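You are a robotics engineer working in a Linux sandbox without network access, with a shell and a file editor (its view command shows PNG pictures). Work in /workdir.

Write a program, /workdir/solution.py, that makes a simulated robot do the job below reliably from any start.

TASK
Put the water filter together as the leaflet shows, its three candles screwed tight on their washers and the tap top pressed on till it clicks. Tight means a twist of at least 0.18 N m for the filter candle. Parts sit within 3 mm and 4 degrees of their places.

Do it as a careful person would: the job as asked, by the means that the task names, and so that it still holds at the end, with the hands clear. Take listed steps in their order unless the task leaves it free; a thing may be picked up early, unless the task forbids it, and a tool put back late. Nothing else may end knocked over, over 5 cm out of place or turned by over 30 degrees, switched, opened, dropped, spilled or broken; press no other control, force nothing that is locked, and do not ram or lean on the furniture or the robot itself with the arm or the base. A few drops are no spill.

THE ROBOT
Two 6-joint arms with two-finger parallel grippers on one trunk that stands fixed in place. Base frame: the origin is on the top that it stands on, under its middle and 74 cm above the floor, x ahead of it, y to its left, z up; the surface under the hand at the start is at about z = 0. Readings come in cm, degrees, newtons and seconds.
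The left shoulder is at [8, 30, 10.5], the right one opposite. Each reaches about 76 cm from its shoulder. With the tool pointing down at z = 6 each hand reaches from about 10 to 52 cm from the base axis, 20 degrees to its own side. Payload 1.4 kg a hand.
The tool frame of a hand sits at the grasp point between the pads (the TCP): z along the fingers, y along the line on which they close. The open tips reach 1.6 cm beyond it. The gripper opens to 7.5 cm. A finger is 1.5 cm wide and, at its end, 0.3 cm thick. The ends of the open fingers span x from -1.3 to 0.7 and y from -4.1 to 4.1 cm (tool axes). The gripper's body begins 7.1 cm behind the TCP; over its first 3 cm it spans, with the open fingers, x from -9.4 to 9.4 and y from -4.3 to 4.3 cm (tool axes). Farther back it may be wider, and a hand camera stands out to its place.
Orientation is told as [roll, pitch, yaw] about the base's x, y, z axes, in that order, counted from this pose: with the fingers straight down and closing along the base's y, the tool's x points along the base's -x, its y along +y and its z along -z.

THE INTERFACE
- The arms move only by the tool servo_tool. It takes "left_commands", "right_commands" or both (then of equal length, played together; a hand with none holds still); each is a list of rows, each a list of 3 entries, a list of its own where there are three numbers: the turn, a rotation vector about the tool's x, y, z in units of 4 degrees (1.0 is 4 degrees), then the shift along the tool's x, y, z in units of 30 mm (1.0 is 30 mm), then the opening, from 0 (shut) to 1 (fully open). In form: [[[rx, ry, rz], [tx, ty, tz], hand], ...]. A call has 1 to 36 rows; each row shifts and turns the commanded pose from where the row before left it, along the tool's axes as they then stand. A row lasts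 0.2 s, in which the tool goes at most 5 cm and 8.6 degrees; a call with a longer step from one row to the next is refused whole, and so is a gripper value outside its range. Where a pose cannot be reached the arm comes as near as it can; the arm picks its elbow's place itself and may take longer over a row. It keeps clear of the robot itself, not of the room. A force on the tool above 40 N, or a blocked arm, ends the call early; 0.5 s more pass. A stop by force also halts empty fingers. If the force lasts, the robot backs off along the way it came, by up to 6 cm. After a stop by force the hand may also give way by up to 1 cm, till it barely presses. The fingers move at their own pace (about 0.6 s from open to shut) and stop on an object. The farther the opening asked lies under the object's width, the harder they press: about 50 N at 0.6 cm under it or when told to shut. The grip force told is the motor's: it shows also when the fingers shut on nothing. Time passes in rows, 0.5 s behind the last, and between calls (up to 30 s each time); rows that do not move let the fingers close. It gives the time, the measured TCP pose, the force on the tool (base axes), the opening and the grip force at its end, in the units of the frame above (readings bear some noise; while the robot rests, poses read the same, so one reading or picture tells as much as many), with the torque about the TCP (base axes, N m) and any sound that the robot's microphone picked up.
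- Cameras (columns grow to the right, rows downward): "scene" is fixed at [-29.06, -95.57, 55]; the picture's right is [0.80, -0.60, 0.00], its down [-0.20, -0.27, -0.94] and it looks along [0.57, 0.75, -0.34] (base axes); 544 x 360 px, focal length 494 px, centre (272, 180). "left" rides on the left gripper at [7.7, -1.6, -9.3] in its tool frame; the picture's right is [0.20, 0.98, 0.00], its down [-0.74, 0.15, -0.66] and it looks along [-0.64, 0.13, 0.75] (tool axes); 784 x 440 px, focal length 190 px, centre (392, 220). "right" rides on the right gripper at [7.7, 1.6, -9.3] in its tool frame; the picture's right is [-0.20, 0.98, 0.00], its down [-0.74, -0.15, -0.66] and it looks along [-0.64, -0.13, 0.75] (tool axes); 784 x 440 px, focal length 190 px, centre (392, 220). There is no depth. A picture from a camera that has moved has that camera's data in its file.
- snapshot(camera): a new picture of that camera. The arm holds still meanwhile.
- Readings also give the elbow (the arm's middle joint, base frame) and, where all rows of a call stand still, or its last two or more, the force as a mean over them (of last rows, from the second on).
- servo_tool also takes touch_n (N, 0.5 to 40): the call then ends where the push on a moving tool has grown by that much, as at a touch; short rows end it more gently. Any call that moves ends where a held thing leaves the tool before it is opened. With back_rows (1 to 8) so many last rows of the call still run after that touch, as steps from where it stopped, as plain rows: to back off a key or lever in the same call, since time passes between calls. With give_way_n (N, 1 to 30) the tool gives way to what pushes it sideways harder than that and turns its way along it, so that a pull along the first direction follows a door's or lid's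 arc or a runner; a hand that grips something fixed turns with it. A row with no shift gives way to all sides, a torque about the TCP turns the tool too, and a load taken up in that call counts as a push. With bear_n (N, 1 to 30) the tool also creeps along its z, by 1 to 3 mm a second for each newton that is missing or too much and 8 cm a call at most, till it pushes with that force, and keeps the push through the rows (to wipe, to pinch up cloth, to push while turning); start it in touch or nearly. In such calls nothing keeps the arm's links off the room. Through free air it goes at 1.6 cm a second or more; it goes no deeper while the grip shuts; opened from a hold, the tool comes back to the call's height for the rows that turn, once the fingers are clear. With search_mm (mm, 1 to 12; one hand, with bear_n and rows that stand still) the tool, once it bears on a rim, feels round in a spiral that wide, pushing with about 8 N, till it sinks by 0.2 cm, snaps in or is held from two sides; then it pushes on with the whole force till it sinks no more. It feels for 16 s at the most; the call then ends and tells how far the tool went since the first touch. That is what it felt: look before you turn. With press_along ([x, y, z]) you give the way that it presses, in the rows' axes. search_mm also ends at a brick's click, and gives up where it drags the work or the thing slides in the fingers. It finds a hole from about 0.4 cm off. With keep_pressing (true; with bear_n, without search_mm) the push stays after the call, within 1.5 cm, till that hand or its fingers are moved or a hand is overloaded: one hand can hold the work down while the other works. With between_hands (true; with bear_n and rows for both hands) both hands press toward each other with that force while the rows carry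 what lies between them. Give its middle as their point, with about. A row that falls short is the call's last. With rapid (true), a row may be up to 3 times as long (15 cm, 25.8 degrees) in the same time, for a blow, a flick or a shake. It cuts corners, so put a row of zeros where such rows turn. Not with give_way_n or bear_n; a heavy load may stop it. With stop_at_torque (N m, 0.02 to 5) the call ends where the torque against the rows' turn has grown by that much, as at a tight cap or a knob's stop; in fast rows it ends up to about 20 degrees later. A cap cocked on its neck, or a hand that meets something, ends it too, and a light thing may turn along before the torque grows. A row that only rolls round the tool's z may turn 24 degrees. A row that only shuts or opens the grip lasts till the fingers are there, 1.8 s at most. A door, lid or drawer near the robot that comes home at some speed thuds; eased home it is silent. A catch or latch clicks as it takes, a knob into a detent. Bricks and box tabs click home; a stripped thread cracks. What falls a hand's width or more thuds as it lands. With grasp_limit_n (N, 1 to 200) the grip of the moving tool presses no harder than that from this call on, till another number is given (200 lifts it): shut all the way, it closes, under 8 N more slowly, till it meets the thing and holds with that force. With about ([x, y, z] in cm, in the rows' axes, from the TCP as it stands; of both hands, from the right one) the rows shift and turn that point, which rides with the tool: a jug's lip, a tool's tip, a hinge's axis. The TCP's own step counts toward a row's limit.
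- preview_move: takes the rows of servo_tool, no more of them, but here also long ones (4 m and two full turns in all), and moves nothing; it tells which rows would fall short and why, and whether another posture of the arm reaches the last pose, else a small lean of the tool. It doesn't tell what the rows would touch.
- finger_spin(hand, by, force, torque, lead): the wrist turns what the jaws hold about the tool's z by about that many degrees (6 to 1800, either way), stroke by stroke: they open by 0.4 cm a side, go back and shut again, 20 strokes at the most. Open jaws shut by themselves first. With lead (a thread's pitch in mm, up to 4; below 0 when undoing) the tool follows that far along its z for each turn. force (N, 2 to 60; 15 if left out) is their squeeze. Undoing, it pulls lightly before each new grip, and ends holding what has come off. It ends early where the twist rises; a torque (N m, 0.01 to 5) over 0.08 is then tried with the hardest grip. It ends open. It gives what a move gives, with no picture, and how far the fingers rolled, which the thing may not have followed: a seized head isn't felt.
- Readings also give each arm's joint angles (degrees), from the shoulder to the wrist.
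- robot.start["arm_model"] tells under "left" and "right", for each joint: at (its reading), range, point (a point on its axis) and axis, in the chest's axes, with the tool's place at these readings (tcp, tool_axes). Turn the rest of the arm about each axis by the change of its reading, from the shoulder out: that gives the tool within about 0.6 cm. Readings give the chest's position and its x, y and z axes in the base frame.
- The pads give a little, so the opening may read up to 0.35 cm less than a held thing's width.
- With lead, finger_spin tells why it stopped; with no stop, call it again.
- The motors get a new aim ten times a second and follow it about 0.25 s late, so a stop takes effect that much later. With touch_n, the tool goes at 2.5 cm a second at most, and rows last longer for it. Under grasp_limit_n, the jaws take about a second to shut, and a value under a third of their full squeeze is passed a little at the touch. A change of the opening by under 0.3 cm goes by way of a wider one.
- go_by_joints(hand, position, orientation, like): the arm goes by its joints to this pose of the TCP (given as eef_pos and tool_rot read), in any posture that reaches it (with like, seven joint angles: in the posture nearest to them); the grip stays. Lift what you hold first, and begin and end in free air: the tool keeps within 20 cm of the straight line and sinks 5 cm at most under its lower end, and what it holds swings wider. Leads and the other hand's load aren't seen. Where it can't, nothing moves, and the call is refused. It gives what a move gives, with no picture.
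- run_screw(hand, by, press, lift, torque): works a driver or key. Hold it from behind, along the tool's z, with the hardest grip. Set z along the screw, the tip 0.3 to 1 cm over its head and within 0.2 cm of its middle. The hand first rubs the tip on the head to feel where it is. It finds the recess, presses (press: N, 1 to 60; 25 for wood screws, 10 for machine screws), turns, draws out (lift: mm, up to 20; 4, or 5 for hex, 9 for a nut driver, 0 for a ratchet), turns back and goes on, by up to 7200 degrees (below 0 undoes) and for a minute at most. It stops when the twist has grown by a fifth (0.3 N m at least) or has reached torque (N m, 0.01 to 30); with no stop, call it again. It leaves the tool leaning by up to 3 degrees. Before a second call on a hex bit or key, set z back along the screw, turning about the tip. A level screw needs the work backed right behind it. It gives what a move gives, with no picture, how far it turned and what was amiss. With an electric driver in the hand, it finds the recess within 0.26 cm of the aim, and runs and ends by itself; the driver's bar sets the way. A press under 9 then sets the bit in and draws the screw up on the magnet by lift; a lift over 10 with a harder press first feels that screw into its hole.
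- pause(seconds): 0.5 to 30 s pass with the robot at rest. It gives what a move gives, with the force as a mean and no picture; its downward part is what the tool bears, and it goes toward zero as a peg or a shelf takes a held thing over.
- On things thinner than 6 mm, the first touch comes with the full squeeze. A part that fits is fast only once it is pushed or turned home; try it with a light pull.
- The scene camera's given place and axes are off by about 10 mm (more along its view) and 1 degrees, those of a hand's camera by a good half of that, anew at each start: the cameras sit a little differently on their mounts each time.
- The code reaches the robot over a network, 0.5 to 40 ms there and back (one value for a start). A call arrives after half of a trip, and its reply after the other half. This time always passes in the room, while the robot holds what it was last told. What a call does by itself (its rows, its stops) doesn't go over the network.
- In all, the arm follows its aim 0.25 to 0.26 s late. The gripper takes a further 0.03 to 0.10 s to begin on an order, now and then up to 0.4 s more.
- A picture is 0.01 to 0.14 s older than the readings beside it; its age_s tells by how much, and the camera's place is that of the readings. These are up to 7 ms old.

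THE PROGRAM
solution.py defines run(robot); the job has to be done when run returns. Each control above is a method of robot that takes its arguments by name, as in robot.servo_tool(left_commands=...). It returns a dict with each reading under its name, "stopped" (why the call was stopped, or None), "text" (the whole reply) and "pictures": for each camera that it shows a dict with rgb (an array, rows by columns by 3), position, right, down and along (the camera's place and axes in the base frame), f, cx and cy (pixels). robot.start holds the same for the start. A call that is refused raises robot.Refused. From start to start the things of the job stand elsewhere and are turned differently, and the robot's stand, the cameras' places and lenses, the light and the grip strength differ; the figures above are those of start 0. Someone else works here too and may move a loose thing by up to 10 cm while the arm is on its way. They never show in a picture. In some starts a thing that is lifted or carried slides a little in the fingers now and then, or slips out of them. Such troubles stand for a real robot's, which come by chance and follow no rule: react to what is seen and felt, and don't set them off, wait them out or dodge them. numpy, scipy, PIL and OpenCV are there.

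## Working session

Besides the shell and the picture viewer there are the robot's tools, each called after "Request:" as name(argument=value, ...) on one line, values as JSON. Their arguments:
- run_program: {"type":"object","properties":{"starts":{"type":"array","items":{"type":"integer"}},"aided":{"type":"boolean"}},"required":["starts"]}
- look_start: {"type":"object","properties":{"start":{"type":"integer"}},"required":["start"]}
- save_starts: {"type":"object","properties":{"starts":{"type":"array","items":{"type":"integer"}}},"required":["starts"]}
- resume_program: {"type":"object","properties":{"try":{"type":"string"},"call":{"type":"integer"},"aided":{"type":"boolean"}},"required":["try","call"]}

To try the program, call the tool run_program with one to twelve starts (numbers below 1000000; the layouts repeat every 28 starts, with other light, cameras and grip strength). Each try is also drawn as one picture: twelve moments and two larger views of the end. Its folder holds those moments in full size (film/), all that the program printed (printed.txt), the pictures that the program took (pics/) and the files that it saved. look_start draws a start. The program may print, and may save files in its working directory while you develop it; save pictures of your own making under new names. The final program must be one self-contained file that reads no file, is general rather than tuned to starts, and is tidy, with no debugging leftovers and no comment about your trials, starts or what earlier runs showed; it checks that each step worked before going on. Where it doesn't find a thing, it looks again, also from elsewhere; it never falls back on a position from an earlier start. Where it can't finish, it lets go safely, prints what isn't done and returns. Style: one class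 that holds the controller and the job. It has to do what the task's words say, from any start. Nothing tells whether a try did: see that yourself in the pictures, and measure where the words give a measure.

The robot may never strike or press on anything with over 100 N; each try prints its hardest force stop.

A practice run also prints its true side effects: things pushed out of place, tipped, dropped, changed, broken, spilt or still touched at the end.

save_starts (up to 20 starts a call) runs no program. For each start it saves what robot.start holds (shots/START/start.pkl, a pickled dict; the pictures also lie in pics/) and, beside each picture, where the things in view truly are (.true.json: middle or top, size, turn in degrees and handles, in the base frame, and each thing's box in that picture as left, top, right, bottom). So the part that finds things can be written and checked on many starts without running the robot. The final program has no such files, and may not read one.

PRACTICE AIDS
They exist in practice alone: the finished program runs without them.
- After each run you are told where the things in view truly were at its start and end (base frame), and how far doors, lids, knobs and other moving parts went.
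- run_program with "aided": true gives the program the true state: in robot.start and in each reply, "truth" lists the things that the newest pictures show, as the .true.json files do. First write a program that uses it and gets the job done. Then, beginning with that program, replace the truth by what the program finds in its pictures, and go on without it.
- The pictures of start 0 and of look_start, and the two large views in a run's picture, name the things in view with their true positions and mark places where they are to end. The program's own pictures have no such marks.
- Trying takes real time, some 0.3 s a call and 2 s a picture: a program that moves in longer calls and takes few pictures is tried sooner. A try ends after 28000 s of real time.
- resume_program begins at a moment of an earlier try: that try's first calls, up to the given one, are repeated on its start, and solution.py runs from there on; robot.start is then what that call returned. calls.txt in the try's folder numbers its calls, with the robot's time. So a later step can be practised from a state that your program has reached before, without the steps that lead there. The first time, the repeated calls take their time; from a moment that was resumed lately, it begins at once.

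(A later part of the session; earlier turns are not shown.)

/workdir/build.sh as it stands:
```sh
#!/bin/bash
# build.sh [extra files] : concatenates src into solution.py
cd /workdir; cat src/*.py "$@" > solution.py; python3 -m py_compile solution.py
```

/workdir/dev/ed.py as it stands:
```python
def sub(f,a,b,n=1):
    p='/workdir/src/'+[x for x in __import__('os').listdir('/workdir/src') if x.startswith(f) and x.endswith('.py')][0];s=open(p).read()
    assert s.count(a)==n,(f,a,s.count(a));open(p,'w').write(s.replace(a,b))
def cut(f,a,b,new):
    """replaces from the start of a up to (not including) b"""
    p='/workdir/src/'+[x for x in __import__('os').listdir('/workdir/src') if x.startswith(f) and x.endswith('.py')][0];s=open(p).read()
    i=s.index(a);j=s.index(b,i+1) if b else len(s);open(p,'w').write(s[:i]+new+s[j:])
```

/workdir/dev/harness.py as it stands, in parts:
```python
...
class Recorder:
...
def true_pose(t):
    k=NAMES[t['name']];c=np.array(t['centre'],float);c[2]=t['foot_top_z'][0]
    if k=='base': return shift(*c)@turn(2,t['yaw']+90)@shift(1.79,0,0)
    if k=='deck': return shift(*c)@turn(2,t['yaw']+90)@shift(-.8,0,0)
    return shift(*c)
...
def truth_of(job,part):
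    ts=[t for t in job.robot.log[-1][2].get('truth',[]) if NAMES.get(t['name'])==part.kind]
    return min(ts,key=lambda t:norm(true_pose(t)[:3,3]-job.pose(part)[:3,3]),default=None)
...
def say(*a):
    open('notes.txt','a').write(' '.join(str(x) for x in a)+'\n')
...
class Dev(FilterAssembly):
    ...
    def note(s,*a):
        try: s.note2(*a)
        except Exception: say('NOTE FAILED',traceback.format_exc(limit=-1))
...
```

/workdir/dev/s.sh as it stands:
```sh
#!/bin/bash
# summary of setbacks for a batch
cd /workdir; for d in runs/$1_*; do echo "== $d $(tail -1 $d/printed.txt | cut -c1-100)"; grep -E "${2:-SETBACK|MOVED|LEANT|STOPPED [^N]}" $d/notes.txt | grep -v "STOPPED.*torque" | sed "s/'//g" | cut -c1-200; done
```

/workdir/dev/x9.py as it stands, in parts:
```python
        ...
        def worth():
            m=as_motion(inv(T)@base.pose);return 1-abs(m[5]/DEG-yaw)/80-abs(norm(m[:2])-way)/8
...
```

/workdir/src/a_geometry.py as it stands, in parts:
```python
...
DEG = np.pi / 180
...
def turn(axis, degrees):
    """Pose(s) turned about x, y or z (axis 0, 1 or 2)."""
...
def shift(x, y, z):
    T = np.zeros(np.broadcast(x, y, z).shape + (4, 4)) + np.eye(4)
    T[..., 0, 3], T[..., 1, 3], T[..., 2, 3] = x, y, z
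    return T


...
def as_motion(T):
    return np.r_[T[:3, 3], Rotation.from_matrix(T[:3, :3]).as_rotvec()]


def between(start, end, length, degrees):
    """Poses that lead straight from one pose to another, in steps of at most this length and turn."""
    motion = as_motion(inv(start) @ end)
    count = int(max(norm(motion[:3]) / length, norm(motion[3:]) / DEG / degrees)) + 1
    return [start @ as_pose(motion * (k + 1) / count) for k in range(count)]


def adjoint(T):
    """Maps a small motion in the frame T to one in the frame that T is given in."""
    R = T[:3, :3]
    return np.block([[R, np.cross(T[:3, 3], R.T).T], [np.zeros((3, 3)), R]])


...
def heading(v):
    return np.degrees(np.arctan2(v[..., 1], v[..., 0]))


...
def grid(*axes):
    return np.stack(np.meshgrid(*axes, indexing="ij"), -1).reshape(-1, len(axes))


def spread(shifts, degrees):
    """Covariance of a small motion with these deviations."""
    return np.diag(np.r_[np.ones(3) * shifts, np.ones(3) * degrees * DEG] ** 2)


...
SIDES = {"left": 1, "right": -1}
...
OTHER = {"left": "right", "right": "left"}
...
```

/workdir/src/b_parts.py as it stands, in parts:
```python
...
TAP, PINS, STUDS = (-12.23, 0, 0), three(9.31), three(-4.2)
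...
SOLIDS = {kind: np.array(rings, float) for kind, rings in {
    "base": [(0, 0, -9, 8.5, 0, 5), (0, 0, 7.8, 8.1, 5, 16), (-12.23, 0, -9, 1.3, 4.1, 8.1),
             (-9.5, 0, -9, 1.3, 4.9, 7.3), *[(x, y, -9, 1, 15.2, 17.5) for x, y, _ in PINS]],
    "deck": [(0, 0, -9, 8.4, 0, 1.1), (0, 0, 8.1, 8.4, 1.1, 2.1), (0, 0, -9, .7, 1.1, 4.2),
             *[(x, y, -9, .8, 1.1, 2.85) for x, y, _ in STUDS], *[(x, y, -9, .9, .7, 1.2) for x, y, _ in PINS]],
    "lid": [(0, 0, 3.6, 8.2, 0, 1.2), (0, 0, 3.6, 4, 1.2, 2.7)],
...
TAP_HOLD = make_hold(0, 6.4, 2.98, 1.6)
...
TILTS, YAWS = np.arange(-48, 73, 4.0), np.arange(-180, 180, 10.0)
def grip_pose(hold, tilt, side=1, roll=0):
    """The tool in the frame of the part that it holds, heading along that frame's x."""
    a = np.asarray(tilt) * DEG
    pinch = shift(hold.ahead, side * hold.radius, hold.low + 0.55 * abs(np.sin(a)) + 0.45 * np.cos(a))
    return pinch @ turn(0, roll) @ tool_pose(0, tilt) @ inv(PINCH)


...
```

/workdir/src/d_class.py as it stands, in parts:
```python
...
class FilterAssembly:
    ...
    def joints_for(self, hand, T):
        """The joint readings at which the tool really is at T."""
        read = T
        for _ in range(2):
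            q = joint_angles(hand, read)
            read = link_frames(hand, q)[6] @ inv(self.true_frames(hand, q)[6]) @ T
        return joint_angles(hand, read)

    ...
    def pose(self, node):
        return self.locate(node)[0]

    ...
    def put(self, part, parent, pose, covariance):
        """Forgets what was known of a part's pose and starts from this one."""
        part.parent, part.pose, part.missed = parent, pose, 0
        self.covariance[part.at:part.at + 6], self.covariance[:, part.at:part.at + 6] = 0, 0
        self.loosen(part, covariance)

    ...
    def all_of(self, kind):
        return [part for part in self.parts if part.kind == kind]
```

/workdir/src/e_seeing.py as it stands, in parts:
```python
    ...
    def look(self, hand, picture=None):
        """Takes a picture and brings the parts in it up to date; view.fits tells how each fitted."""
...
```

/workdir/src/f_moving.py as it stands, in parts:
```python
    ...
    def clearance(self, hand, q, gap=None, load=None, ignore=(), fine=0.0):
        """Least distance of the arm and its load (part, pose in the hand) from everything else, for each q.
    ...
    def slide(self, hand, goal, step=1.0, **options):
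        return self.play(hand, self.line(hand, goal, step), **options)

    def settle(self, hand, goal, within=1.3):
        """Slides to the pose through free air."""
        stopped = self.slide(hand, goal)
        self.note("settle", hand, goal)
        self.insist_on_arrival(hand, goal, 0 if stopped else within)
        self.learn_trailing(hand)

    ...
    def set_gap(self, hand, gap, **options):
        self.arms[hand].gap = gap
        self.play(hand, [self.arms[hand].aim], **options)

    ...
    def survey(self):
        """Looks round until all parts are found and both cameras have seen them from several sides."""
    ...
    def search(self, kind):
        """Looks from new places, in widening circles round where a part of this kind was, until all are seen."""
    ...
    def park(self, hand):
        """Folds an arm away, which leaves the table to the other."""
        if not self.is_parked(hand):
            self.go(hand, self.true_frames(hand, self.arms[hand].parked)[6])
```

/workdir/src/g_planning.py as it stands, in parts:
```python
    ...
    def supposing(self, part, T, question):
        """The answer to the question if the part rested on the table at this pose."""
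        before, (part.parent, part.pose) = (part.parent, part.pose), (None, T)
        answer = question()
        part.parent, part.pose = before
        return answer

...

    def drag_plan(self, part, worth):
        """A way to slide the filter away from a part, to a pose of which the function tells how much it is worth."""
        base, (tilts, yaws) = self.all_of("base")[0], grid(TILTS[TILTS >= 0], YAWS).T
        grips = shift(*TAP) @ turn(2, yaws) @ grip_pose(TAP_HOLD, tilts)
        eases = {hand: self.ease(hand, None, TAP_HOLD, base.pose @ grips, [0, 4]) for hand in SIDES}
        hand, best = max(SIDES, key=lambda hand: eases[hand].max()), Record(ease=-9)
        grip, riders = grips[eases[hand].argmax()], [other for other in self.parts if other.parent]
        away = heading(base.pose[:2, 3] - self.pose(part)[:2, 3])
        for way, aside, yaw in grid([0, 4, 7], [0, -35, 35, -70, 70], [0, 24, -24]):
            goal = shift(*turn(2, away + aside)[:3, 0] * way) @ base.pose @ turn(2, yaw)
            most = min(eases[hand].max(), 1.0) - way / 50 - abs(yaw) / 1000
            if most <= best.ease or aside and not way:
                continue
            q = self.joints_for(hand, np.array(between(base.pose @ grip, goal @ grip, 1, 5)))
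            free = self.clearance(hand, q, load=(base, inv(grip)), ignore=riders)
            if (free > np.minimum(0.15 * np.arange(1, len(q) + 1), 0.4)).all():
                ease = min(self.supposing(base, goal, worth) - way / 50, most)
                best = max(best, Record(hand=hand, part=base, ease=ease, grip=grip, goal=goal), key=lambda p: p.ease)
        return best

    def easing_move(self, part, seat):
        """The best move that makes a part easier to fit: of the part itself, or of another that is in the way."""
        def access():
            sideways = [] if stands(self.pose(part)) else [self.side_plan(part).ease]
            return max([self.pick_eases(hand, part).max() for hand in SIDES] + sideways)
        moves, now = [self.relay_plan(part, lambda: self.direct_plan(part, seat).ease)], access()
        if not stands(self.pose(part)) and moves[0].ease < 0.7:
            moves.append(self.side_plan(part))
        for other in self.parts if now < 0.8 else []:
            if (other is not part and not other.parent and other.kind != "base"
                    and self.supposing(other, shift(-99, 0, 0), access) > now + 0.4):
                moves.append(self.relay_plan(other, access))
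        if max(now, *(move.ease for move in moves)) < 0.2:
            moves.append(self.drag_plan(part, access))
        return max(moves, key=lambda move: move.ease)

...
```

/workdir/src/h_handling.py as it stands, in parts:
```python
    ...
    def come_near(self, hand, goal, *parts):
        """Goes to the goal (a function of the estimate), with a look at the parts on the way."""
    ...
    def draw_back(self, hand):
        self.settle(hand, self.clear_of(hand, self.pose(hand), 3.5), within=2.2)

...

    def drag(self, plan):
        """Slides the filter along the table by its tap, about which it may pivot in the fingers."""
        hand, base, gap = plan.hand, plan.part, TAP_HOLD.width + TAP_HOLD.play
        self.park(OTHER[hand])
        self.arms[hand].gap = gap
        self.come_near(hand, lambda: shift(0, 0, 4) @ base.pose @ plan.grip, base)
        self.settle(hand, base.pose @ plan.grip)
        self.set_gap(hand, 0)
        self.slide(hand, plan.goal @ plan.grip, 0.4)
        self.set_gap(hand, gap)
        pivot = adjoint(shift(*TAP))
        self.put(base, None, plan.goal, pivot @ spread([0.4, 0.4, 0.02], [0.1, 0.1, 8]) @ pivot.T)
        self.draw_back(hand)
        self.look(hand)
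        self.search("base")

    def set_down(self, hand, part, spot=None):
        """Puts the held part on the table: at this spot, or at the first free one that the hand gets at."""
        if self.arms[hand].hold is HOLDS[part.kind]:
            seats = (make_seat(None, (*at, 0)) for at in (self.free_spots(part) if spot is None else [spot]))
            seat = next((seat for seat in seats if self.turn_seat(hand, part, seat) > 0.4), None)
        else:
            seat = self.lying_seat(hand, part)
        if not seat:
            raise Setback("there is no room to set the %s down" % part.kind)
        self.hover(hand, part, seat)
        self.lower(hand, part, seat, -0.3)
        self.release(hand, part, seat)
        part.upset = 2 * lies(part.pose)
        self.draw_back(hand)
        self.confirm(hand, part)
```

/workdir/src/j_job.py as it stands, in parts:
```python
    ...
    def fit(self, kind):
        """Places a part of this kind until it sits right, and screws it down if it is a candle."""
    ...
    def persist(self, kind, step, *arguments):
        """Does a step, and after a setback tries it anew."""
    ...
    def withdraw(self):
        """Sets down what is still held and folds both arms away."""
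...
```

```bash
cd /workdir; cat > dev/_e.py <<'EOF'
from ed import *
cut('g', '''    def drag_plan(self, part, worth):''', '''    def easing_move(''', '''    def drag_plan(self, worth):
        """A way to slide the filter by its tap, to a pose of which the function tells how much it is worth.

        It follows the tap like a trailer: lengthwise it slides, sideways it swings about its far edge.
        """
        base, (tilts, yaws) = self.all_of("base")[0], grid(TILTS[TILTS >= 0], YAWS).T
        grips = shift(*TAP) @ turn(2, yaws) @ grip_pose(TAP_HOLD, tilts)
        eases = {hand: self.ease(hand, None, TAP_HOLD, base.pose @ grips, [0, 4]) for hand in SIDES}
        hand, best = max(SIDES, key=lambda hand: eases[hand].max()), Record(ease=-9)
        grip, riders = grips[eases[hand].argmax()], [part for part in self.parts if part.parent]
        edge = shift(SOLIDS["base"][0, 3], 0, 0)
        for push, swing in grid([0, -4, 4, -7, 7], [0, 12, -12, 24, -24]):
            goal = base.pose @ edge @ turn(2, swing) @ shift(push, 0, 0) @ inv(edge)
            cost = norm((goal - base.pose)[:2, 3]) / 50
            most = min(eases[hand].max(), 1.0) - cost
            if most <= best.ease:
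                continue
            q = self.joints_for(hand, np.array(between(base.pose @ grip, goal @ grip, 1, 5)))
            free = self.clearance(hand, q, load=(base, inv(grip)), ignore=riders)
            if (free > np.minimum(0.1 * np.arange(1, len(q) + 1), 0.4)).all():
                ease = min(self.supposing(base, goal, worth) - cost, most)
                best = max(best, Record(hand=hand, part=base, ease=ease, grip=grip, goal=goal), key=lambda p: p.ease)
        return best

''')
sub('g','self.drag_plan(part, access)','self.drag_plan(access)')
cut('h','''    def drag(self, plan):''','''    def set_down(''','''    def drag(self, plan):
        """Slides the filter along the table by its tap, making up for how far the soft arm trails."""
        hand, base, gap, goal = plan.hand, plan.part, TAP_HOLD.width + TAP_HOLD.play, plan.goal @ plan.grip
        self.park(OTHER[hand])
        self.arms[hand].gap = gap
        self.come_near(hand, lambda: shift(0, 0, 4) @ base.pose @ plan.grip, base)
        self.settle(hand, base.pose @ plan.grip)
        self.set_gap(hand, 0)
        self.slide(hand, goal, 0.4)
        self.slide(hand, shift(*np.clip(goal - self.pose(hand), -2, 2)[:2, 3], 0) @ goal, 0.4)
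        self.slide(hand, self.pose(hand))
        self.set_gap(hand, gap)
        pivot = adjoint(shift(*TAP))
        self.put(base, None, plan.goal, pivot @ spread([0.5, 0.5, 0.02], [0.1, 0.1, 6]) @ pivot.T)
        self.draw_back(hand)
        self.look(hand)
        self.search("base")

''')
EOF
(cd dev; python3 _e.py); ./build.sh; head -12 dev/lib.py; time python3 dev/mc2.py seal 140
```

```text
import glob,pickle,sys,time,json,os
exec(compile(''.join(open(f).read() for f in sorted(glob.glob('/workdir/src/*.py'))),'/workdir/solution.py','exec'))
from sheet import sheet
np.set_printoptions(linewidth=200,suppress=True,precision=2)
NAMES={'water filter base':'base','tap seal':'seal','tap top':'tap top','candle deck':'deck','sealing washer':'washer','upper tank':'tank','filter lid':'lid','strainer cup':'strainer','filler cap':'cap','filter candle':'candle'}
def true_pose(t):
    k=NAMES[t['name']];c=np.array(t['centre'],float);c[2]=t['foot_top_z'][0]
    if k=='base': return shift(*c)@turn(2,t['yaw']+90)@shift(1.79,0,0)
    if k=='deck': return shift(*c)@turn(2,t['yaw']+90)@shift(-.8,0,0)
    return shift(*c)
def draw(job,view,sc=2):
    im=cv2.resize(cv2.convertScaleAbs(view.rgb[:,:,::-1]*(1-.3*(view.free[...,None]==0)),alpha=1.3),None,fx=sc,fy=sc,interpolation=cv2.INTER_CUBIC)
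63 043_start91 at [45. 16.] dir 71 gap 2.4 axis -30 direct -0.8 | 1s
seal 1 of 140 fail; drags 46
real	4m34.538s
user	8m39.016s
sys	0m1.848s
```

```bash
cd /workdir; cat > dev/x9.py <<'EOF'
@guarded
def run(robot,box):
    job=Dev(Recorder(robot));box.append(job)
    job.survey();base=job.all_of('base')[0]
    def force(push,yaw):
        T=base.pose
        def worth():
            m=as_motion(inv(T)@base.pose);return 1-abs(m[5]/DEG-yaw)/80-abs(m[0]-push)/16
        plan=job.drag_plan(worth);say('DRAGPLAN',plan.ease)
        if plan.ease>0:
            job.note('plan',plan);job.persist(None,job.drag,plan)
            t=truth_of(job,base);say('DRAGGED from',T[:2,3],round(heading(T[:2,0])),'goal',plan.goal[:2,3],round(heading(plan.goal[:2,0])),'est',base.pose[:2,3],round(heading(base.pose[:2,0])),'true',t and (true_pose(t)[:2,3],round(heading(true_pose(t)[:2,0])),t['tilt']))
    s=1 if int(base.pose[0,3])%2 else -1
    force(-4,12*s)
    force(7,0)
    job.fit('seal');job.fit('tap top')
    force(0,-24*s)
    force(-7,24*s)
    job.withdraw()
EOF
./build.sh dev/harness.py dev/x9.py
```

```text
(no output)
```

Request:
run_program(starts=[666,667,670,671], aided=true)

```text
start 666: the program ran to its end; ended at 164 s after 100 calls; force stops 0; side effects: none; picture: runs/051_start666/film.png
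truly, at the start (base frame, cm): water filter base middle [36.0, 12.5, 8.8], turned -91.0 degrees; tap seal middle [26.3, -1.8, 1.3], turned 72.0 degrees; candle deck middle [27.6, 39.6, 2.1], turned -179.0 degrees; sealing washer middle [19.3, -7.1, 0.4], turned 44.0 degrees; sealing washer middle [6.8, 5.6, 0.4], turned -175.0 degrees; sealing washer middle [17.1, 2.5, 0.4], turned -27.0 degrees; upper tank middle [49.0, 35.1, 5.6], turned 104.0 degrees; filter lid middle [25.5, -20.5, 1.4], turned -90.0 degrees; strainer cup middle [42.1, -7.5, 1.4], turned -38.0 degrees; filler cap middle [41.4, -19.7, 1.5], turned -102.0 degrees; tap top middle [9.8, -13.0, 1.6], turned 39.0 degrees; filter candle middle [15.0, 24.5, 4.2], turned -66.0 degrees; filter candle middle [57.2, 18.8, 4.2], turned 139.0 degrees; filter candle middle [15.8, 10.5, 4.2], turned -16.0 degrees; idli mould middle [41.5, -37.3, 2.1], turned -110.0 degrees; idli mould middle [25.0, -38.3, 2.1], turned -55.0 degrees
truly, at the end (base frame, cm): water filter base middle [35.4, 9.2, 8.8], turned -58.0 degrees; candle deck middle [27.6, 39.6, 2.1], turned -179.0 degrees; sealing washer middle [19.3, -7.1, 0.4], turned 44.0 degrees; sealing washer middle [6.8, 5.6, 0.4], turned -175.0 degrees; sealing washer middle [17.1, 2.5, 0.4], turned -27.0 degrees; upper tank middle [49.0, 35.1, 5.6], turned 104.0 degrees; filter lid middle [25.5, -20.5, 1.4], turned -90.0 degrees; strainer cup middle [42.1, -7.5, 1.4], turned -38.0 degrees; filler cap middle [41.4, -19.7, 1.5], turned -102.0 degrees; tap top middle [26.6, 3.7, 8.7], turned 163.0 degrees; filter candle middle [15.0, 24.5, 4.2], turned -66.0 degrees; filter candle middle [57.2, 18.8, 4.2], turned 139.0 degrees; filter candle middle [15.8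, 10.5, 4.2], turned -16.0 degrees; idli mould middle [25.0, -38.3, 2.1], turned -55.0 degrees; idli mould middle [22.9, -54.0, 2.1], turned -90.0 degrees; steamer hood middle [46.0, -55.0, 8.8], turned -90.0 degrees

start 667: the program ran to its end; ended at 488 s after 252 calls; force stops 0; side effects: none; picture: runs/051_start667/film.png
truly, at the start (base frame, cm): water filter base middle [39.7, 15.0, 8.8], turned -90.0 degrees; tap seal middle [54.6, 5.5, 1.3], turned 156.0 degrees; candle deck middle [32.9, 44.5, 2.1], turned -90.0 degrees; sealing washer middle [17.2, 3.9, 0.4], turned 138.0 degrees; sealing washer middle [19.9, 19.2, 0.4], turned 51.0 degrees; sealing washer middle [30.0, -2.2, 0.4], turned -5.0 degrees; upper tank middle [53.6, 37.5, 5.6], turned -97.0 degrees; filter lid middle [31.8, -15.4, 1.4], turned -90.0 degrees; strainer cup middle [50.2, -3.2, 1.4], turned -90.0 degrees; filler cap middle [50.5, -14.4, 1.5], turned -93.0 degrees; tap top middle [11.7, -13.0, 1.6], turned 151.0 degrees; filter candle middle [32.2, 30.3, 4.2], turned 161.0 degrees; filter candle middle [60.6, 23.3, 4.2], turned -109.0 degrees; idli mould middle [46.5, -32.3, 2.1], turned -110.0 degrees; idli mould middle [30.0, -33.3, 2.1], turned -55.0 degrees; steamer hood middle [51.0, -50.0, 8.8], turned -90.0 degrees
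truly, at the end (base frame, cm): water filter base middle [34.9, 17.6, 8.8], turned -77.0 degrees; candle deck middle [32.9, 44.5, 2.1], turned -90.0 degrees; sealing washer middle [17.2, 3.9, 0.4], turned 138.0 degrees; sealing washer middle [19.9, 19.2, 0.4], turned 51.0 degrees; sealing washer middle [30.0, -2.2, 0.4], turned -5.0 degrees; upper tank middle [53.6, 37.5, 5.6], turned -97.0 degrees; filter lid middle [31.8, -15.4, 1.4], turned -90.0 degrees; strainer cup middle [40.8, -3.5, 1.4], turned -80.0 degrees; filler cap middle [50.5, -14.4, 1.5], turned -93.0 degrees; tap top middle [24.8, 15.3, 8.7], turned -120.0 degrees; filter candle middle [32.2, 30.3, 4.2], turned 161.0 degrees; filter candle middle [60.6, 23.3, 4.2], turned -109.0 degrees; idli mould middle [27.9, -49.0, 2.1], turned -90.0 degrees; idli mould middle [30.0, -33.3, 2.1], turned -55.0 degrees; post knob middle [23.0, -62.0, 1.1], turned -90.0 degrees; steamer hood middle [51.0, -50.0, 8.8], turned -90.0 degrees
Setback: the seal is not where it was.
Setback: the right hand was held up.
Setback: the right hand was held up.

start 670: the program ran to its end; ended at 196 s after 109 calls; force stops 0; side effects: none; picture: runs/051_start670/film.png
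truly, at the start (base frame, cm): water filter base middle [40.4, 14.7, 8.8], turned -88.0 degrees; tap seal middle [25.2, 29.8, 1.3], turned -170.0 degrees; candle deck middle [31.3, 45.4, 2.1], turned -92.0 degrees; sealing washer middle [19.7, 1.2, 0.4], turned -141.0 degrees; sealing washer middle [17.5, 10.0, 0.4], turned -56.0 degrees; sealing washer middle [18.3, 19.3, 0.4], turned -92.0 degrees; upper tank middle [55.2, 42.8, 5.6], turned 146.0 degrees; filter lid middle [31.8, -14.9, 1.4], turned -93.0 degrees; strainer cup middle [46.8, -1.6, 1.4], turned 83.0 degrees; filler cap middle [48.4, -13.5, 1.5], turned -81.0 degrees; tap top middle [13.0, -7.0, 1.6], turned -9.0 degrees; filter candle middle [16.6, 27.5, 4.2], turned 33.0 degrees; filter candle middle [37.1, 29.6, 4.2], turned -107.0 degrees; filter candle middle [6.9, 6.7, 4.2], turned -175.0 degrees; idli mould middle [46.5, -32.3, 2.1], turned -110.0 degrees; idli mould middle [30.0, -33.3, 2.1], turned -55.0 degrees
truly, at the end (base frame, cm): water filter base middle [35.3, 18.5, 8.8], turned -68.0 degrees; candle deck middle [31.3, 45.4, 2.1], turned -92.0 degrees; sealing washer middle [19.7, 1.2, 0.4], turned -141.0 degrees; sealing washer middle [17.5, 10.0, 0.4], turned -56.0 degrees; sealing washer middle [18.3, 19.3, 0.4], turned -92.0 degrees; upper tank middle [55.2, 42.8, 5.6], turned 146.0 degrees; filter lid middle [31.8, -14.9, 1.4], turned -93.0 degrees; strainer cup middle [46.8, -1.6, 1.4], turned 83.0 degrees; filler cap middle [48.4, -13.5, 1.5], turned -81.0 degrees; tap top middle [25.7, 14.6, 8.7], turned 83.0 degrees; filter candle middle [16.6, 27.5, 4.2], turned 33.0 degrees; filter candle middle [36.4, 30.4, 4.2], turned -119.0 degrees; filter candle middle [6.9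, 6.7, 4.2], turned -175.0 degrees; idli mould middle [27.9, -49.0, 2.1], turned -90.0 degrees; idli mould middle [30.0, -33.3, 2.1], turned -55.0 degrees; steamer hood middle [51.0, -50.0, 8.8], turned -90.0 degrees

start 671: the program ran to its end; ended at 167 s after 92 calls; force stops 0; side effects: none; picture: runs/051_start671/film.png
truly, at the start (base frame, cm): water filter base middle [39.7, 5.0, 8.8], turned -90.0 degrees; tap seal middle [54.8, -27.9, 1.3], turned 21.0 degrees; candle deck middle [31.3, 33.9, 2.1], turned -83.0 degrees; sealing washer middle [13.4, 18.8, 0.4], turned 50.0 degrees; sealing washer middle [21.3, 15.8, 0.4], turned 134.0 degrees; sealing washer middle [30.5, -8.4, 0.4], turned -122.0 degrees; upper tank middle [56.3, 29.7, 5.6], turned 150.0 degrees; filter lid middle [30.5, -25.5, 1.4], turned -90.0 degrees; strainer cup middle [42.5, -10.6, 1.4], turned -109.0 degrees; filler cap middle [45.9, -23.4, 1.5], turned 72.0 degrees; tap top middle [20.5, -3.7, 1.6], turned -168.0 degrees; filter candle middle [23.0, 4.4, 4.2], turned 78.0 degrees; filter candle middle [18.7, -10.9, 4.2], turned 176.0 degrees; filter candle middle [35.2, 19.2, 4.2], turned 117.0 degrees; idli mould middle [46.5, -42.3, 2.1], turned -110.0 degrees; idli mould middle [30.0, -43.3, 2.1], turned -55.0 degrees
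truly, at the end (base frame, cm): water filter base middle [42.6, 4.3, 8.8], turned -76.0 degrees; candle deck middle [31.3, 33.9, 2.1], turned -83.0 degrees; sealing washer middle [13.4, 18.8, 0.4], turned 50.0 degrees; sealing washer middle [21.3, 15.8, 0.4], turned 134.0 degrees; sealing washer middle [30.5, -8.4, 0.4], turned -122.0 degrees; upper tank middle [56.3, 29.7, 5.6], turned 150.0 degrees; filter lid middle [30.5, -25.5, 1.4], turned -90.0 degrees; strainer cup middle [42.5, -10.6, 1.4], turned -109.0 degrees; filler cap middle [45.9, -23.4, 1.5], turned 72.0 degrees; tap top middle [32.5, 1.7, 8.7], turned -66.0 degrees; filter candle middle [23.0, 4.4, 4.2], turned 78.0 degrees; filter candle middle [18.7, -10.9, 4.2], turned 176.0 degrees; filter candle middle [35.2, 19.2, 4.2], turned 117.0 degrees; idli mould middle [30.0, -43.3, 2.1], turned -55.0 degrees; idli mould middle [27.9, -59.0, 2.1], turned -90.0 degrees; idli mould middle [46.5, -42.3, 2.1], turned -110.0 degrees
```

```bash
cd /workdir; dev/s.sh 051 "SETBACK|DRAGGED|DRAGPLAN -|LEANT|STOPPED [^N]|MISS"
```

```text
== runs/051_start666 
DRAGGED from [36.86 12.94] -1 goal [32.86 12.99] -1 est [33.04 13.17] -1 true (array([34.09, 12.87]), -1, 0)
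DRAGGED from [33.04 13.17] -1 goal [37.04 13.11] -1 est [36.04 13.49] 5 true (array([36.69, 12.92]), 4, 0)
73 MISS 0.66 [-0.1, 0.7, -0.6]
DRAGGED from [35.85 13.53] 5 goal [36.86 10.14] 29 est [36.14 10.87] 33 true (array([36.92, 10.15]), 32, 0)
DRAGPLAN -9
== runs/051_start667 Setback: the right hand was held up.
DRAGGED from [41.64 15.48] 0 goal [37.64 15.46] 0 est [37.74 15.8 ] 1 true (array([37.59, 15.43]), 1, 0)
DRAGGED from [37.74 15.8 ] 1 goal [44.74 15.95] 1 est [44.44 15.34] 1 true (array([44.19, 14.7 ]), 0, 0)
51 SETBACK the seal is not where it was [place, fetch, pick, come_near, confirm]
92 MISS 0.98 [-0.1, 0.4, -0.5]
128 SETBACK the right hand was held up [place, fetch, pick, insist_on_arrival]
133 MISS 0.62 [-0.2, -1.5, 3.4]
135 MISS 0.83 [-0.7, -3.5, 6.0]
136 MISS 0.76 [-0.2, -5.1, 9.4]
137 MISS 0.73 [0.2, -4.9, 10.7]
137 SETBACK the right hand was held up [place, fetch, pick, insist_on_arrival]
182 MISS 0.81 [-0.6, -0.6, -0.2]
DRAGGED from [44.47 15.36] 1 goal [45.18 18.82] -23 est [44.97 18.48] -25 true (array([44.71, 17.92]), -26, 0)
DRAGGED from [44.97 18.48] -25 goal [37.16 15.19] -1 est [37.17 18.56] 13 true (array([36.64, 18.  ]), 13, 0)
== runs/051_start670 
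DRAGGED from [41.53 15.96] 4 goal [37.54 15.71] 4 est [37.53 16.11] 5 true (array([38.19, 15.09]), 3, 0)
DRAGGED from [37.53 16.11] 5 goal [44.51 16.69] 5 est [44.09 16.13] 5 true (array([44.69, 14.59]), 3, 0)
DRAGGED from [44.01 16.13] 5 goal [44.44 19.64] -19 est [44.61 19.57] -21 true (array([45.35, 18.2 ]), -23, 0)
DRAGGED from [44.61 19.57] -21 goal [37.06 15.73] 3 est [36.36 20.4 ] 24 true (array([36.96, 19.17]), 22, 0)
== runs/051_start671 
DRAGGED from [41.23  3.77] -2 goal [41.35  1.99] 10 est [40.68  2.69] 11 true (array([40.74,  4.23]), 14, 0)
DRAGGED from [40.68  2.69] 11 goal [44.6   3.48] 11 est [44.33  3.24] 12 true (array([44.34,  4.73]), 14, 0)
51 MISS 0.66 [0.4, 0.6, -1.0]
63 MISS 0.63 [0.2, 0.1, 0.5]
DRAGPLAN -9
DRAGPLAN -9
```

```bash
cd /workdir; grep -vE "^[0-9]+ look|checkpoint" runs/051_start667/notes.txt | sed -n 8,75p | cut -c1-220
```

```text
35 plan base [37.7 15.8  0. ] left 0.86 ('DRAG', array([44.74, 15.95]), np.float64(1.1693103825486197)) tilt 44 yaw -20 
40 MOVED water filter base [35.8, 15.4, 8.8] [40.5, 14.7, 8.8] -89.0 -90.0 0 ([30.17, 15.02, 7.92], [21.35, -42.85, 35.45])
41 MOVED water filter base [40.5, 14.7, 8.8] [42.4, 14.7, 8.8] -90.0 -90.0 0 ([32.08, 15.08, 7.89], [21.35, -42.85, 35.44])
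DRAGGED from [37.74 15.8 ] 1 goal [44.74 15.95] 1 est [44.44 15.34] 1 true (array([44.19, 14.7 ]), 0, 0)
45 plan seal [54.9  6.1 -0. ] right 1.52  tilt 41 yaw 40 
50 TIPPED {'name': 'tap seal', 'centre': [48.1, 1.7, 0.7], 'size': [1.3, 1.3, 2.5], 'yaw': 125.0, 'tilt': 88, 'foot_top_z': [-0.3, 1.6]}
50 MOVED tap seal [54.6, 5.5, 1.3] [48.1, 1.7, 0.7] 156.0 125.0 88 ([25.18, 35.06, 35.43], [54.57, 5.05, 6.27])
51 SETBACK the seal is not where it was ['place', 'fetch', 'pick', 'come_near', 'confirm']
55 STUDY seal 45 0.17 next 240 0.18 dist 19 along -0.74 (90, 124.0)
57 STUDY seal 240 0.31 next 45 0.32 dist 25 along 0.6 (90, 124.0)
59 STUDY seal 240 0.49 next 45 0.52 dist 20 along 0.63 (90, 124.0)
61 STUDY seal 240 0.69 next 45 0.72 dist 25 along 0.51 (90, 124.0)
63 STUDY seal 225 0.88 next 30 0.88 dist 20 along 0.75 (90, 124.0)
65 STUDY seal 30 0.98 next 225 1.01 dist 20 along -0.72 (90, 124.0)
65 plan strainer [50.7 -2.5  0. ] right 1.18  tilt 20 yaw 20 [41. -3.]
70 shut 0.85 53.5 [-1.3, -0.3, 0.8] tip 1.9 [([50.4, -3.1, 1.5], 1)]
75 lower strainer est [ 0.23 -0.09  0.01] [ 0.  -0.3 -0. ] sig [0.13 0.1  0.08] true None 0 None F [2.2, 1.1, 1.9] -0.3 0.0
79 plan seal [47.3  1.4  0.6] left 1.02 side tilt 78 yaw -180 None
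91 shut 1.18 54.1 [-0.3, 0.7, 4.4] tip -0.33 [([48.2, 1.6, 0.7], 90)]
92 MISS 0.98 [-0.1, 0.4, -0.5]
94 TIPPED {'name': 'tap seal', 'centre': [26.1, 5.4, 5.0], 'size': [1.3, 1.3, 2.5], 'yaw': -131.0, 'tilt': 89, 'foot_top_z': [4.1, 6.0]}
95 TIPPED {'name': 'tap seal', 'centre': [25.9, 5.5, 5.0], 'size': [1.3, 1.3, 2.5], 'yaw': -130.0, 'tilt': 89, 'foot_top_z': [4.0, 5.9]}
97 lower seal est [ 0.12 -0.02 -0.03] [-0.1  0.  -0. ] sig [0.1  0.13 0.13] true None 89 None F [-0.3, 1.0, 1.6] -0.3 0.0
103 STUDY seal 150 0.21 next 300 0.24 dist 20 along -0.08 (90, -130.0)
106 STUDY seal 150 0.46 next 315 0.5 dist 16 along 0.1 (90, -130.0)
109 STUDY seal 150 0.76 next 330 0.77 dist 16 along -0.09 (90, -130.0)
112 STUDY seal 330 1.0 next 150 1.01 dist 16 along -0.1 (90, -130.0)
115 STUDY seal 330 1.24 next 150 1.31 dist 16 along 0.08 (90, -130.0)
118 STUDY seal 330 1.4 next 150 1.5 dist 15 along -0.21 (90, -130.0)
118 plan seal [24.9  6.7  0.6] right 0.92  tilt 68 yaw 10 
128 SETBACK the right hand was held up ['place', 'fetch', 'pick', 'insist_on_arrival']
130 plan seal [25.   6.8  0.6] right 0.74  tilt 72 yaw 20 
133 MISS 0.62 [-0.2, -1.5, 3.4]
135 MISS 0.83 [-0.7, -3.5, 6.0]
136 MISS 0.76 [-0.2, -5.1, 9.4]
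137 MISS 0.73 [0.2, -4.9, 10.7]
137 SETBACK the right hand was held up ['place', 'fetch', 'pick', 'insist_on_arrival']
139 plan seal [25.   6.8  0.6] left 1.94 side tilt 78 yaw 0 None
152 shut 1.2 54.1 [-0.3, 0.0, 6.2] tip -0.42 [([25.7, 5.6, 0.6], 90)]
157 lower seal est [-0.08  0.14  0.13] [ 0.  -0.3  0.4] sig [0.08 0.12 0.12] true None 90 None F [0.7, 0.3, 0.0] -0.3 0.0
163 STUDY seal 255 0.32 next 75 0.35 dist 16 along 0.04 (90, 169.0)
165 STUDY seal 255 0.48 next 75 0.55 dist 16 along 0.01 (90, 169.0)
167 STUDY seal 255 0.59 next 75 0.68 dist 16 along 0.02 (90, 169.0)
169 STUDY seal 255 0.74 next 75 0.82 dist 16 along 0.03 (90, 169.0)
171 STUDY seal 255 0.86 next 75 1.01 dist 14 along 0.02 (90, 169.0)
173 STUDY seal 255 0.98 next 75 1.16 dist 16 along 0.03 (90, 169.0)
173 plan seal [26.4  7.1  0.6] left 1.58  tilt 72 yaw 0 
181 shut 1.17 53.5 [-0.1, -0.8, 3.0] tip -0.3 [([26.0, 5.4, 0.7], 91)]
182 MISS 0.81 [-0.6, -0.6, -0.2]
189 hover seal est [-0.1   0.06  1.98] [-0.1  0.3  0.3] sig [0.08 0.03 0.03] true [-0.02  0.11  2.1 ] 1 0 F [-0.1, -0.3, -1.1]
190 hover seal est [-0.04  0.05  1.84] [-0.1  0.3  0.4] sig [0.08 0.04 0.05] true [0.03 0.02 1.9 ] 1 0 F [0.1, -0.5, -0.5]
191 lower seal est [0.02 0.   0.61] [ 0.  -0.1 -0. ] sig [0.09 0.05 0.08] true [ 0.08 -0.07  0.7 ] 1 0 F [1.0, 0.4, 1.0] 0.48 0
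192 lower seal est [ 0.07 -0.02 -0.09] [ 0.1 -0.3 -0.1] sig [0.09 0.06 0.09] true [0.12 0.07 0.  ] 1 0 F [0.2, -0.1, -0.2] -0.35 0
196 seated seal est [-0.  0.  0.] [-0. -0. -0.] sig [0.25 0.25 0.25] true [0.03 0.02 0.  ] 0 0 F [-0.4, 0.1, -0.6]
198 seated seal est [ 0. -0.  0.] [ 0.  0. -0.] sig [0.29 0.29 0.29] true [0.03 0.02 0.  ] 0 0 F [-1.1, 0.7, 0.5]
200 seated seal est [ 0. -0.  0.] [ 0.  0. -0.] sig [0.33 0.33 0.33] true [0.03 0.02 0.  ] 0 0 F [-0.5, -0.2, 0.4]
202 seated seal est [-0.11 -0.08  0.03] [ 0.8 -0.7 -0. ] sig [0.19 0.1  0.31] true [0.03 0.02 0.  ] 0 0 F [-1.2, 0.0, -0.3]
202 plan tap top [ 12.1 -12.7   0. ] left 1.79  tilt 32 yaw -90 
211 shut 2.93 54.1 [0.1, 0.2, -0.5] tip 0.9 [([11.7, -13.0, 1.6], 0)]
219 hover tap top est [ 0.08 -0.04  2.87] [-0.7 -0.4 -0.1] sig [0.03 0.07 0.03] true [ 0.1  -0.04  2.9 ] 1 0 F [0.8, -0.6, 0.7]
220 lower tap top est [0.06 0.04 1.74] [-0.4 -0.1 -0. ] sig [0.05 0.07 0.05] true [ 0.1  -0.04  1.8 ] 2 0 F [0.2, 0.1, 0.4] 1.38 0
221 lower tap top est [0.11 0.02 1.56] [0.1 0.2 0.1] sig [0.05 0.08 0.05] true [ 0.2  -0.04  1.6 ] 2 0 F [-0.5, -0.3, 0.2] 1.38 0.3
222 lower tap top est [ 0.08 -0.06  0.88] [-0.2  0.3  0.1] sig [0.06 0.08 0.06] true [ 0.1  -0.14  0.9 ] 2 0 F [0.0, -0.3, 0.3] 0.52 0
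223 lower tap top est [ 0.01 -0.01  0.64] [0.1 0.4 0. ] sig [0.06 0.08 0.06] true [ 0.1  -0.14  0.7 ] 2 0 F [-1.0, 1.2, 0.8] 0.52 0.3
224 lower tap top est [-0.03 -0.06  0.02] [-0.1  0.5  0.1] sig [0.06 0.09 0.06] true [ 0.   -0.14  0.  ] 2 0 F [1.0, -0.3, 2.4] -0.35 0
225 servo_tool HEARD snap STOPPED None
225 lower tap top est [ 0.01 -0.09 -0.06] [-0.1  0.4  0.1] sig [0.07 0.09 0.06] true [ 0.   -0.14  0.  ] 2 0 F [-2.2, -0.5, 1.2] -0.7 0.0
229 seated tap top est [ 0.05 -0.08 -0.08] [-1.  -0.2  0. ] sig [0.09 0.17 0.1 ] true [ 0.   -0.04  0.  ] 0 0 F [-0.8, 0.2, -1.0]
```

```bash
cd /workdir; cat > dev/_e.py <<'EOF'
from ed import *
sub('g','''            goal = base.pose @ edge @ turn(2, swing) @ shift(push, 0, 0) @ inv(edge)
''','''            swung = base.pose @ edge @ turn(2, swing) @ inv(edge)
            goal = swung @ shift(push, 0, 0)
''')
sub('g','''            q = self.joints_for(hand, np.array(between(base.pose @ grip, goal @ grip, 1, 5)))
''','''            q = self.joints_for(hand, np.array(between(base.pose, swung, 1, 3) + between(swung, goal, 1, 3)) @ grip)
''')
sub('g','''                best = max(best, Record(hand=hand, part=base, ease=ease, grip=grip, goal=goal), key=lambda p: p.ease)
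''','''                if ease > best.ease:
                    best = Record(hand=hand, part=base, ease=ease, grip=grip, swung=swung, goal=goal)
''')
sub('h','''        hand, base, gap, goal = plan.hand, plan.part, TAP_HOLD.width + TAP_HOLD.play, plan.goal @ plan.grip
''','''        hand, base, gap = plan.hand, plan.part, TAP_HOLD.width + TAP_HOLD.play
''')
sub('h','''        self.slide(hand, goal, 0.4)
        self.slide(hand, shift(*np.clip(goal - self.pose(hand), -2, 2)[:2, 3], 0) @ goal, 0.4)
''','''        for tool in (plan.swung @ plan.grip, plan.goal @ plan.grip):
            self.slide(hand, tool, 0.4)
            self.slide(hand, shift(*np.clip(tool - self.pose(hand), -2, 2)[:2, 3], 0) @ tool, 0.4)
''')
EOF
(cd dev; python3 _e.py); grep -n -A8 "^def between" src/a_geometry.py; ./build.sh dev/harness.py dev/x9.py
```

```text
47:def between(start, end, length, degrees):
48-    """Poses that lead straight from one pose to another, in steps of at most this length and turn."""
49-    motion = as_motion(inv(start) @ end)
50-    count = int(max(norm(motion[:3]) / length, norm(motion[3:]) / DEG / degrees)) + 1
51-    return [start @ as_pose(motion * (k + 1) / count) for k in range(count)]
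52-
53-
54-def adjoint(T):
55-    """Maps a small motion in the frame T to one in the frame that T is given in."""
```

Request:
run_program(starts=[670,672,673], aided=true)

```text
start 670: the program ran to its end; ended at 157 s after 88 calls; force stops 0; side effects: none; picture: runs/052_start670/film.png
truly, at the start (base frame, cm): water filter base middle [40.4, 14.7, 8.8], turned -88.0 degrees; tap seal middle [25.2, 29.8, 1.3], turned -170.0 degrees; candle deck middle [31.3, 45.4, 2.1], turned -92.0 degrees; sealing washer middle [19.7, 1.2, 0.4], turned -141.0 degrees; sealing washer middle [17.5, 10.0, 0.4], turned -56.0 degrees; sealing washer middle [18.3, 19.3, 0.4], turned -92.0 degrees; upper tank middle [55.2, 42.8, 5.6], turned 146.0 degrees; filter lid middle [31.8, -14.9, 1.4], turned -93.0 degrees; strainer cup middle [46.8, -1.6, 1.4], turned 83.0 degrees; filler cap middle [48.4, -13.5, 1.5], turned -81.0 degrees; tap top middle [13.0, -7.0, 1.6], turned -9.0 degrees; filter candle middle [16.6, 27.5, 4.2], turned 33.0 degrees; filter candle middle [37.1, 29.6, 4.2], turned -107.0 degrees; filter candle middle [6.9, 6.7, 4.2], turned -175.0 degrees; idli mould middle [46.5, -32.3, 2.1], turned -110.0 degrees; idli mould middle [30.0, -33.3, 2.1], turned -55.0 degrees
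truly, at the end (base frame, cm): water filter base middle [35.0, 8.6, 8.8], turned -60.0 degrees; candle deck middle [31.3, 45.4, 2.1], turned -92.0 degrees; sealing washer middle [19.7, 1.2, 0.4], turned -141.0 degrees; sealing washer middle [17.5, 10.0, 0.4], turned -56.0 degrees; sealing washer middle [18.3, 19.3, 0.4], turned -92.0 degrees; upper tank middle [55.2, 42.8, 5.6], turned 146.0 degrees; filter lid middle [31.8, -14.9, 1.4], turned -93.0 degrees; strainer cup middle [46.8, -1.6, 1.4], turned 83.0 degrees; filler cap middle [48.4, -13.5, 1.5], turned -81.0 degrees; tap top middle [26.0, 3.4, 8.7], turned 121.0 degrees; filter candle middle [16.6, 27.5, 4.2], turned 33.0 degrees; filter candle middle [37.1, 29.6, 4.2], turned -107.0 degrees; filter candle middle [6.9, 6.7, 4.2], turned -175.0 degrees; idli mould middle [27.9, -49.0, 2.1], turned -90.0 degrees; idli mould middle [30.0, -33.3, 2.1], turned -55.0 degrees; steamer hood middle [51.0, -50.0, 8.8], turned -90.0 degrees

start 672: the program ran to its end; ended at 193 s after 121 calls; force stops 0; side effects: none; picture: runs/052_start672/film.png
truly, at the start (base frame, cm): water filter base middle [39.7, 5.0, 8.8], turned -90.0 degrees; candle deck middle [33.4, 37.1, 2.1], turned 26.0 degrees; sealing washer middle [31.2, -11.0, 0.4], turned 179.0 degrees; sealing washer middle [11.5, 5.6, 0.4], turned 3.0 degrees; sealing washer middle [15.1, -2.4, 0.4], turned -176.0 degrees; upper tank middle [58.7, 30.9, 5.6], turned -97.0 degrees; filter lid middle [30.5, -25.5, 1.4], turned -90.0 degrees; strainer cup middle [47.4, -11.7, 1.4], turned 20.0 degrees; filler cap middle [46.6, -24.1, 1.5], turned -148.0 degrees; tap top middle [20.7, -4.2, 1.6], turned 163.0 degrees; filter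 candle middle [26.1, 19.4, 4.2], turned -81.0 degrees; filter candle middle [21.0, 8.3, 4.2], turned -37.0 degrees; filter candle middle [12.6, -11.6, 4.2], turned 104.0 degrees; idli mould middle [46.5, -42.3, 2.1], turned -110.0 degrees; idli mould middle [30.0, -43.3, 2.1], turned -55.0 degrees; water filter leaflet middle [66.9, -19.4, 13.3], turned -89.0 degrees
truly, at the end (base frame, cm): water filter base middle [38.2, 6.9, 8.8], turned -100.0 degrees; candle deck middle [33.4, 37.1, 2.1], turned 26.0 degrees; sealing washer middle [31.2, -11.0, 0.4], turned 179.0 degrees; sealing washer middle [11.5, 5.6, 0.4], turned 3.0 degrees; sealing washer middle [15.1, -2.4, 0.4], turned -176.0 degrees; upper tank middle [58.7, 30.9, 5.6], turned -97.0 degrees; filter lid middle [30.5, -25.5, 1.4], turned -90.0 degrees; strainer cup middle [47.4, -11.7, 1.4], turned 20.0 degrees; filler cap middle [46.6, -24.1, 1.5], turned -148.0 degrees; tap top middle [28.0, 8.7, 8.7], turned -154.0 degrees; filter candle middle [26.1, 19.4, 4.2], turned -81.0 degrees; filter candle middle [21.0, 8.3, 4.2], turned -37.0 degrees; filter candle middle [12.6, -11.6, 4.2], turned 104.0 degrees; idli mould middle [30.0, -43.3, 2.1], turned -55.0 degrees; idli mould middle [27.9, -59.0, 2.1], turned -90.0 degrees; idli mould middle [46.5, -42.3, 2.1], turned -110.0 degrees

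start 673: the program ran to its end; ended at 190 s after 134 calls; force stops 0; side effects: none; picture: runs/052_start673/film.png
truly, at the start (base frame, cm): water filter base middle [36.8, 40.2, 8.8], turned -87.0 degrees; tap seal middle [19.7, 51.1, 1.3], turned 103.0 degrees; candle deck middle [31.7, 70.6, 2.1], turned -82.0 degrees; sealing washer middle [17.6, 22.4, 0.4], turned 89.0 degrees; sealing washer middle [35.4, 55.9, 0.4], turned -24.0 degrees; sealing washer middle [18.1, 38.3, 0.4], turned -37.0 degrees; upper tank middle [59.3, 60.7, 5.6], turned -94.0 degrees; filter lid middle [21.6, 9.6, 1.4], turned -90.0 degrees; strainer cup middle [40.2, 19.4, 1.4], turned 16.0 degrees; filler cap middle [42.5, 7.9, 1.5], turned 91.0 degrees; tap top middle [17.2, 32.0, 1.6], turned 13.0 degrees; filter candle middle [8.0, 60.9, 4.2], turned -34.0 degrees; filter candle middle [24.8, 23.4, 4.2], turned 168.0 degrees; filter candle middle [5.1, 45.1, 4.2], turned 18.0 degrees; idli mould middle [22.9, -24.0, 2.1], turned -90.0 degrees; steamer dish middle [32.5, -41.0, 7.9], turned -90.0 degrees
truly, at the end (base frame, cm): water filter base middle [35.3, 39.2, 8.8], turned -92.0 degrees; candle deck middle [31.7, 70.6, 2.1], turned -82.0 degrees; sealing washer middle [17.6, 22.4, 0.4], turned 89.0 degrees; sealing washer middle [35.4, 55.9, 0.4], turned -24.0 degrees; sealing washer middle [18.1, 38.3, 0.4], turned -37.0 degrees; upper tank middle [59.3, 60.7, 5.6], turned -94.0 degrees; filter lid middle [21.6, 9.6, 1.4], turned -90.0 degrees; strainer cup middle [40.2, 19.4, 1.4], turned 16.0 degrees; filler cap middle [42.5, 7.9, 1.5], turned 91.0 degrees; tap top middle [24.9, 39.7, 8.7], turned -44.0 degrees; filter candle middle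 [8.0, 60.9, 4.2], turned -34.0 degrees; filter candle middle [24.8, 23.4, 4.2], turned 168.0 degrees; filter candle middle [5.1, 45.1, 4.2], turned 18.0 degrees; steamer dish middle [32.5, -41.0, 7.9], turned -90.0 degrees; idli middle [21.2, -58.7, 1.5], turned -90.0 degrees; idli middle [29.0, -58.7, 1.5], turned -90.0 degrees
Setback: the left hand was held up.
Setback: the left hand did not arrive (out of reach).
Setback: the left hand did not arrive (out of reach).
Setback: the left hand did not arrive (out of reach).
Setback: the left hand did not arrive (out of reach).
Setback: the left hand did not arrive (out of reach).
Setback: the left hand did not arrive (out of reach).
Setback: the left hand did not arrive (out of reach).
Setback: the left hand did not arrive (out of reach).
Setback: the left hand did not arrive (out of reach).
Traceback (most recent call last):
  File "solution.py", line 1906, in drag
    self.come_near(hand, lambda: shift(0, 0, 4) @ base.pose @ plan.grip, base)
    ~~~~~~~~~~~~~~^^^^^^^^^^^^^^^^^^^^^^^^^^^^^^^^^^^^^^^^^^^^^^^^^^^^^^^^^^^^
  File "solution.py", line 1753, in come_near
    self.go(hand, goal())
    ~~~~~~~^^^^^^^^^^^^^^
  File "solution.py", line 1330, in go
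    raise Setback("the %s hand did not arrive (%s)" % (hand, stopped))
<run_path>.Setback: the left hand did not arrive (out of reach)
```

```bash
cd /workdir; dev/s.sh 052 "SETBACK|DRAGGED|DRAGPLAN -|LEANT|STOPPED [^N]|MISS"
```

```text
== runs/052_start670 
DRAGPLAN -9
DRAGPLAN -9
DRAGGED from [41.49 15.71] 3 goal [41.49 15.71] 3 est [41.46 15.76] 3 true (array([42.19, 14.76]), 2, 0)
DRAGGED from [41.46 15.76] 3 goal [36.19  9.13] 27 est [35.81 10.24] 32 true (array([36.55,  9.49]), 30, 0)
== runs/052_start672 
DRAGGED from [41.26  5.46] 0 goal [41.44  7.23] -12 est [41.1   6.83] -13 true (array([41.24,  6.3 ]), -13, 0)
DRAGGED from [41.1   6.83] -13 goal [47.93  5.29] -13 est [46.71  5.01] -13 true (array([46.54,  4.4 ]), -13, 0)
54 MISS 0.69 [-0.2, 0.3, -0.5]
DRAGGED from [46.71  4.83] -13 goal [46.71  4.83] -13 est [46.64  4.89] -13 true (array([46.54,  4.4 ]), -13, 0)
DRAGGED from [46.64  4.89] -13 goal [39.81  6.44] -13 est [39.86  6.52] -13 true (array([39.96,  6.59]), -10, 0)
== runs/052_start673 <run_path>.Setback: the left hand did not arrive (out of reach)
DRAGGED from [39.94 39.84] 2 goal [35.95 39.72] 2 est [36.07 39.88] 2 true (array([34.89, 40.22]), 4, 0)
DRAGGED from [36.07 39.88] 2 goal [43.06 40.18] 2 est [42.82 39.66] 0 true (array([41.39, 40.16]), 2, 0)
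DRAGGED from [42.65 39.7 ] 0 goal [43.36 43.16] -24 est [42.96 42.36] -27 true (array([41.71, 42.82]), -26, 0)
107 MISS 1.77 [1.8, 0.5, -9.2]
107 SETBACK the left hand was held up [drag, draw_back, settle, insist_on_arrival]
110 SETBACK the left hand did not arrive (out of reach) [drag, come_near, go]
113 SETBACK the left hand did not arrive (out of reach) [drag, come_near, go]
116 SETBACK the left hand did not arrive (out of reach) [drag, come_near, go]
119 SETBACK the left hand did not arrive (out of reach) [drag, come_near, go]
122 SETBACK the left hand did not arrive (out of reach) [drag, come_near, go]
125 SETBACK the left hand did not arrive (out of reach) [drag, come_near, go]
128 SETBACK the left hand did not arrive (out of reach) [drag, come_near, go]
131 SETBACK the left hand did not arrive (out of reach) [drag, come_near, go]
134 SETBACK the left hand did not arrive (out of reach) [drag, come_near, go]
```

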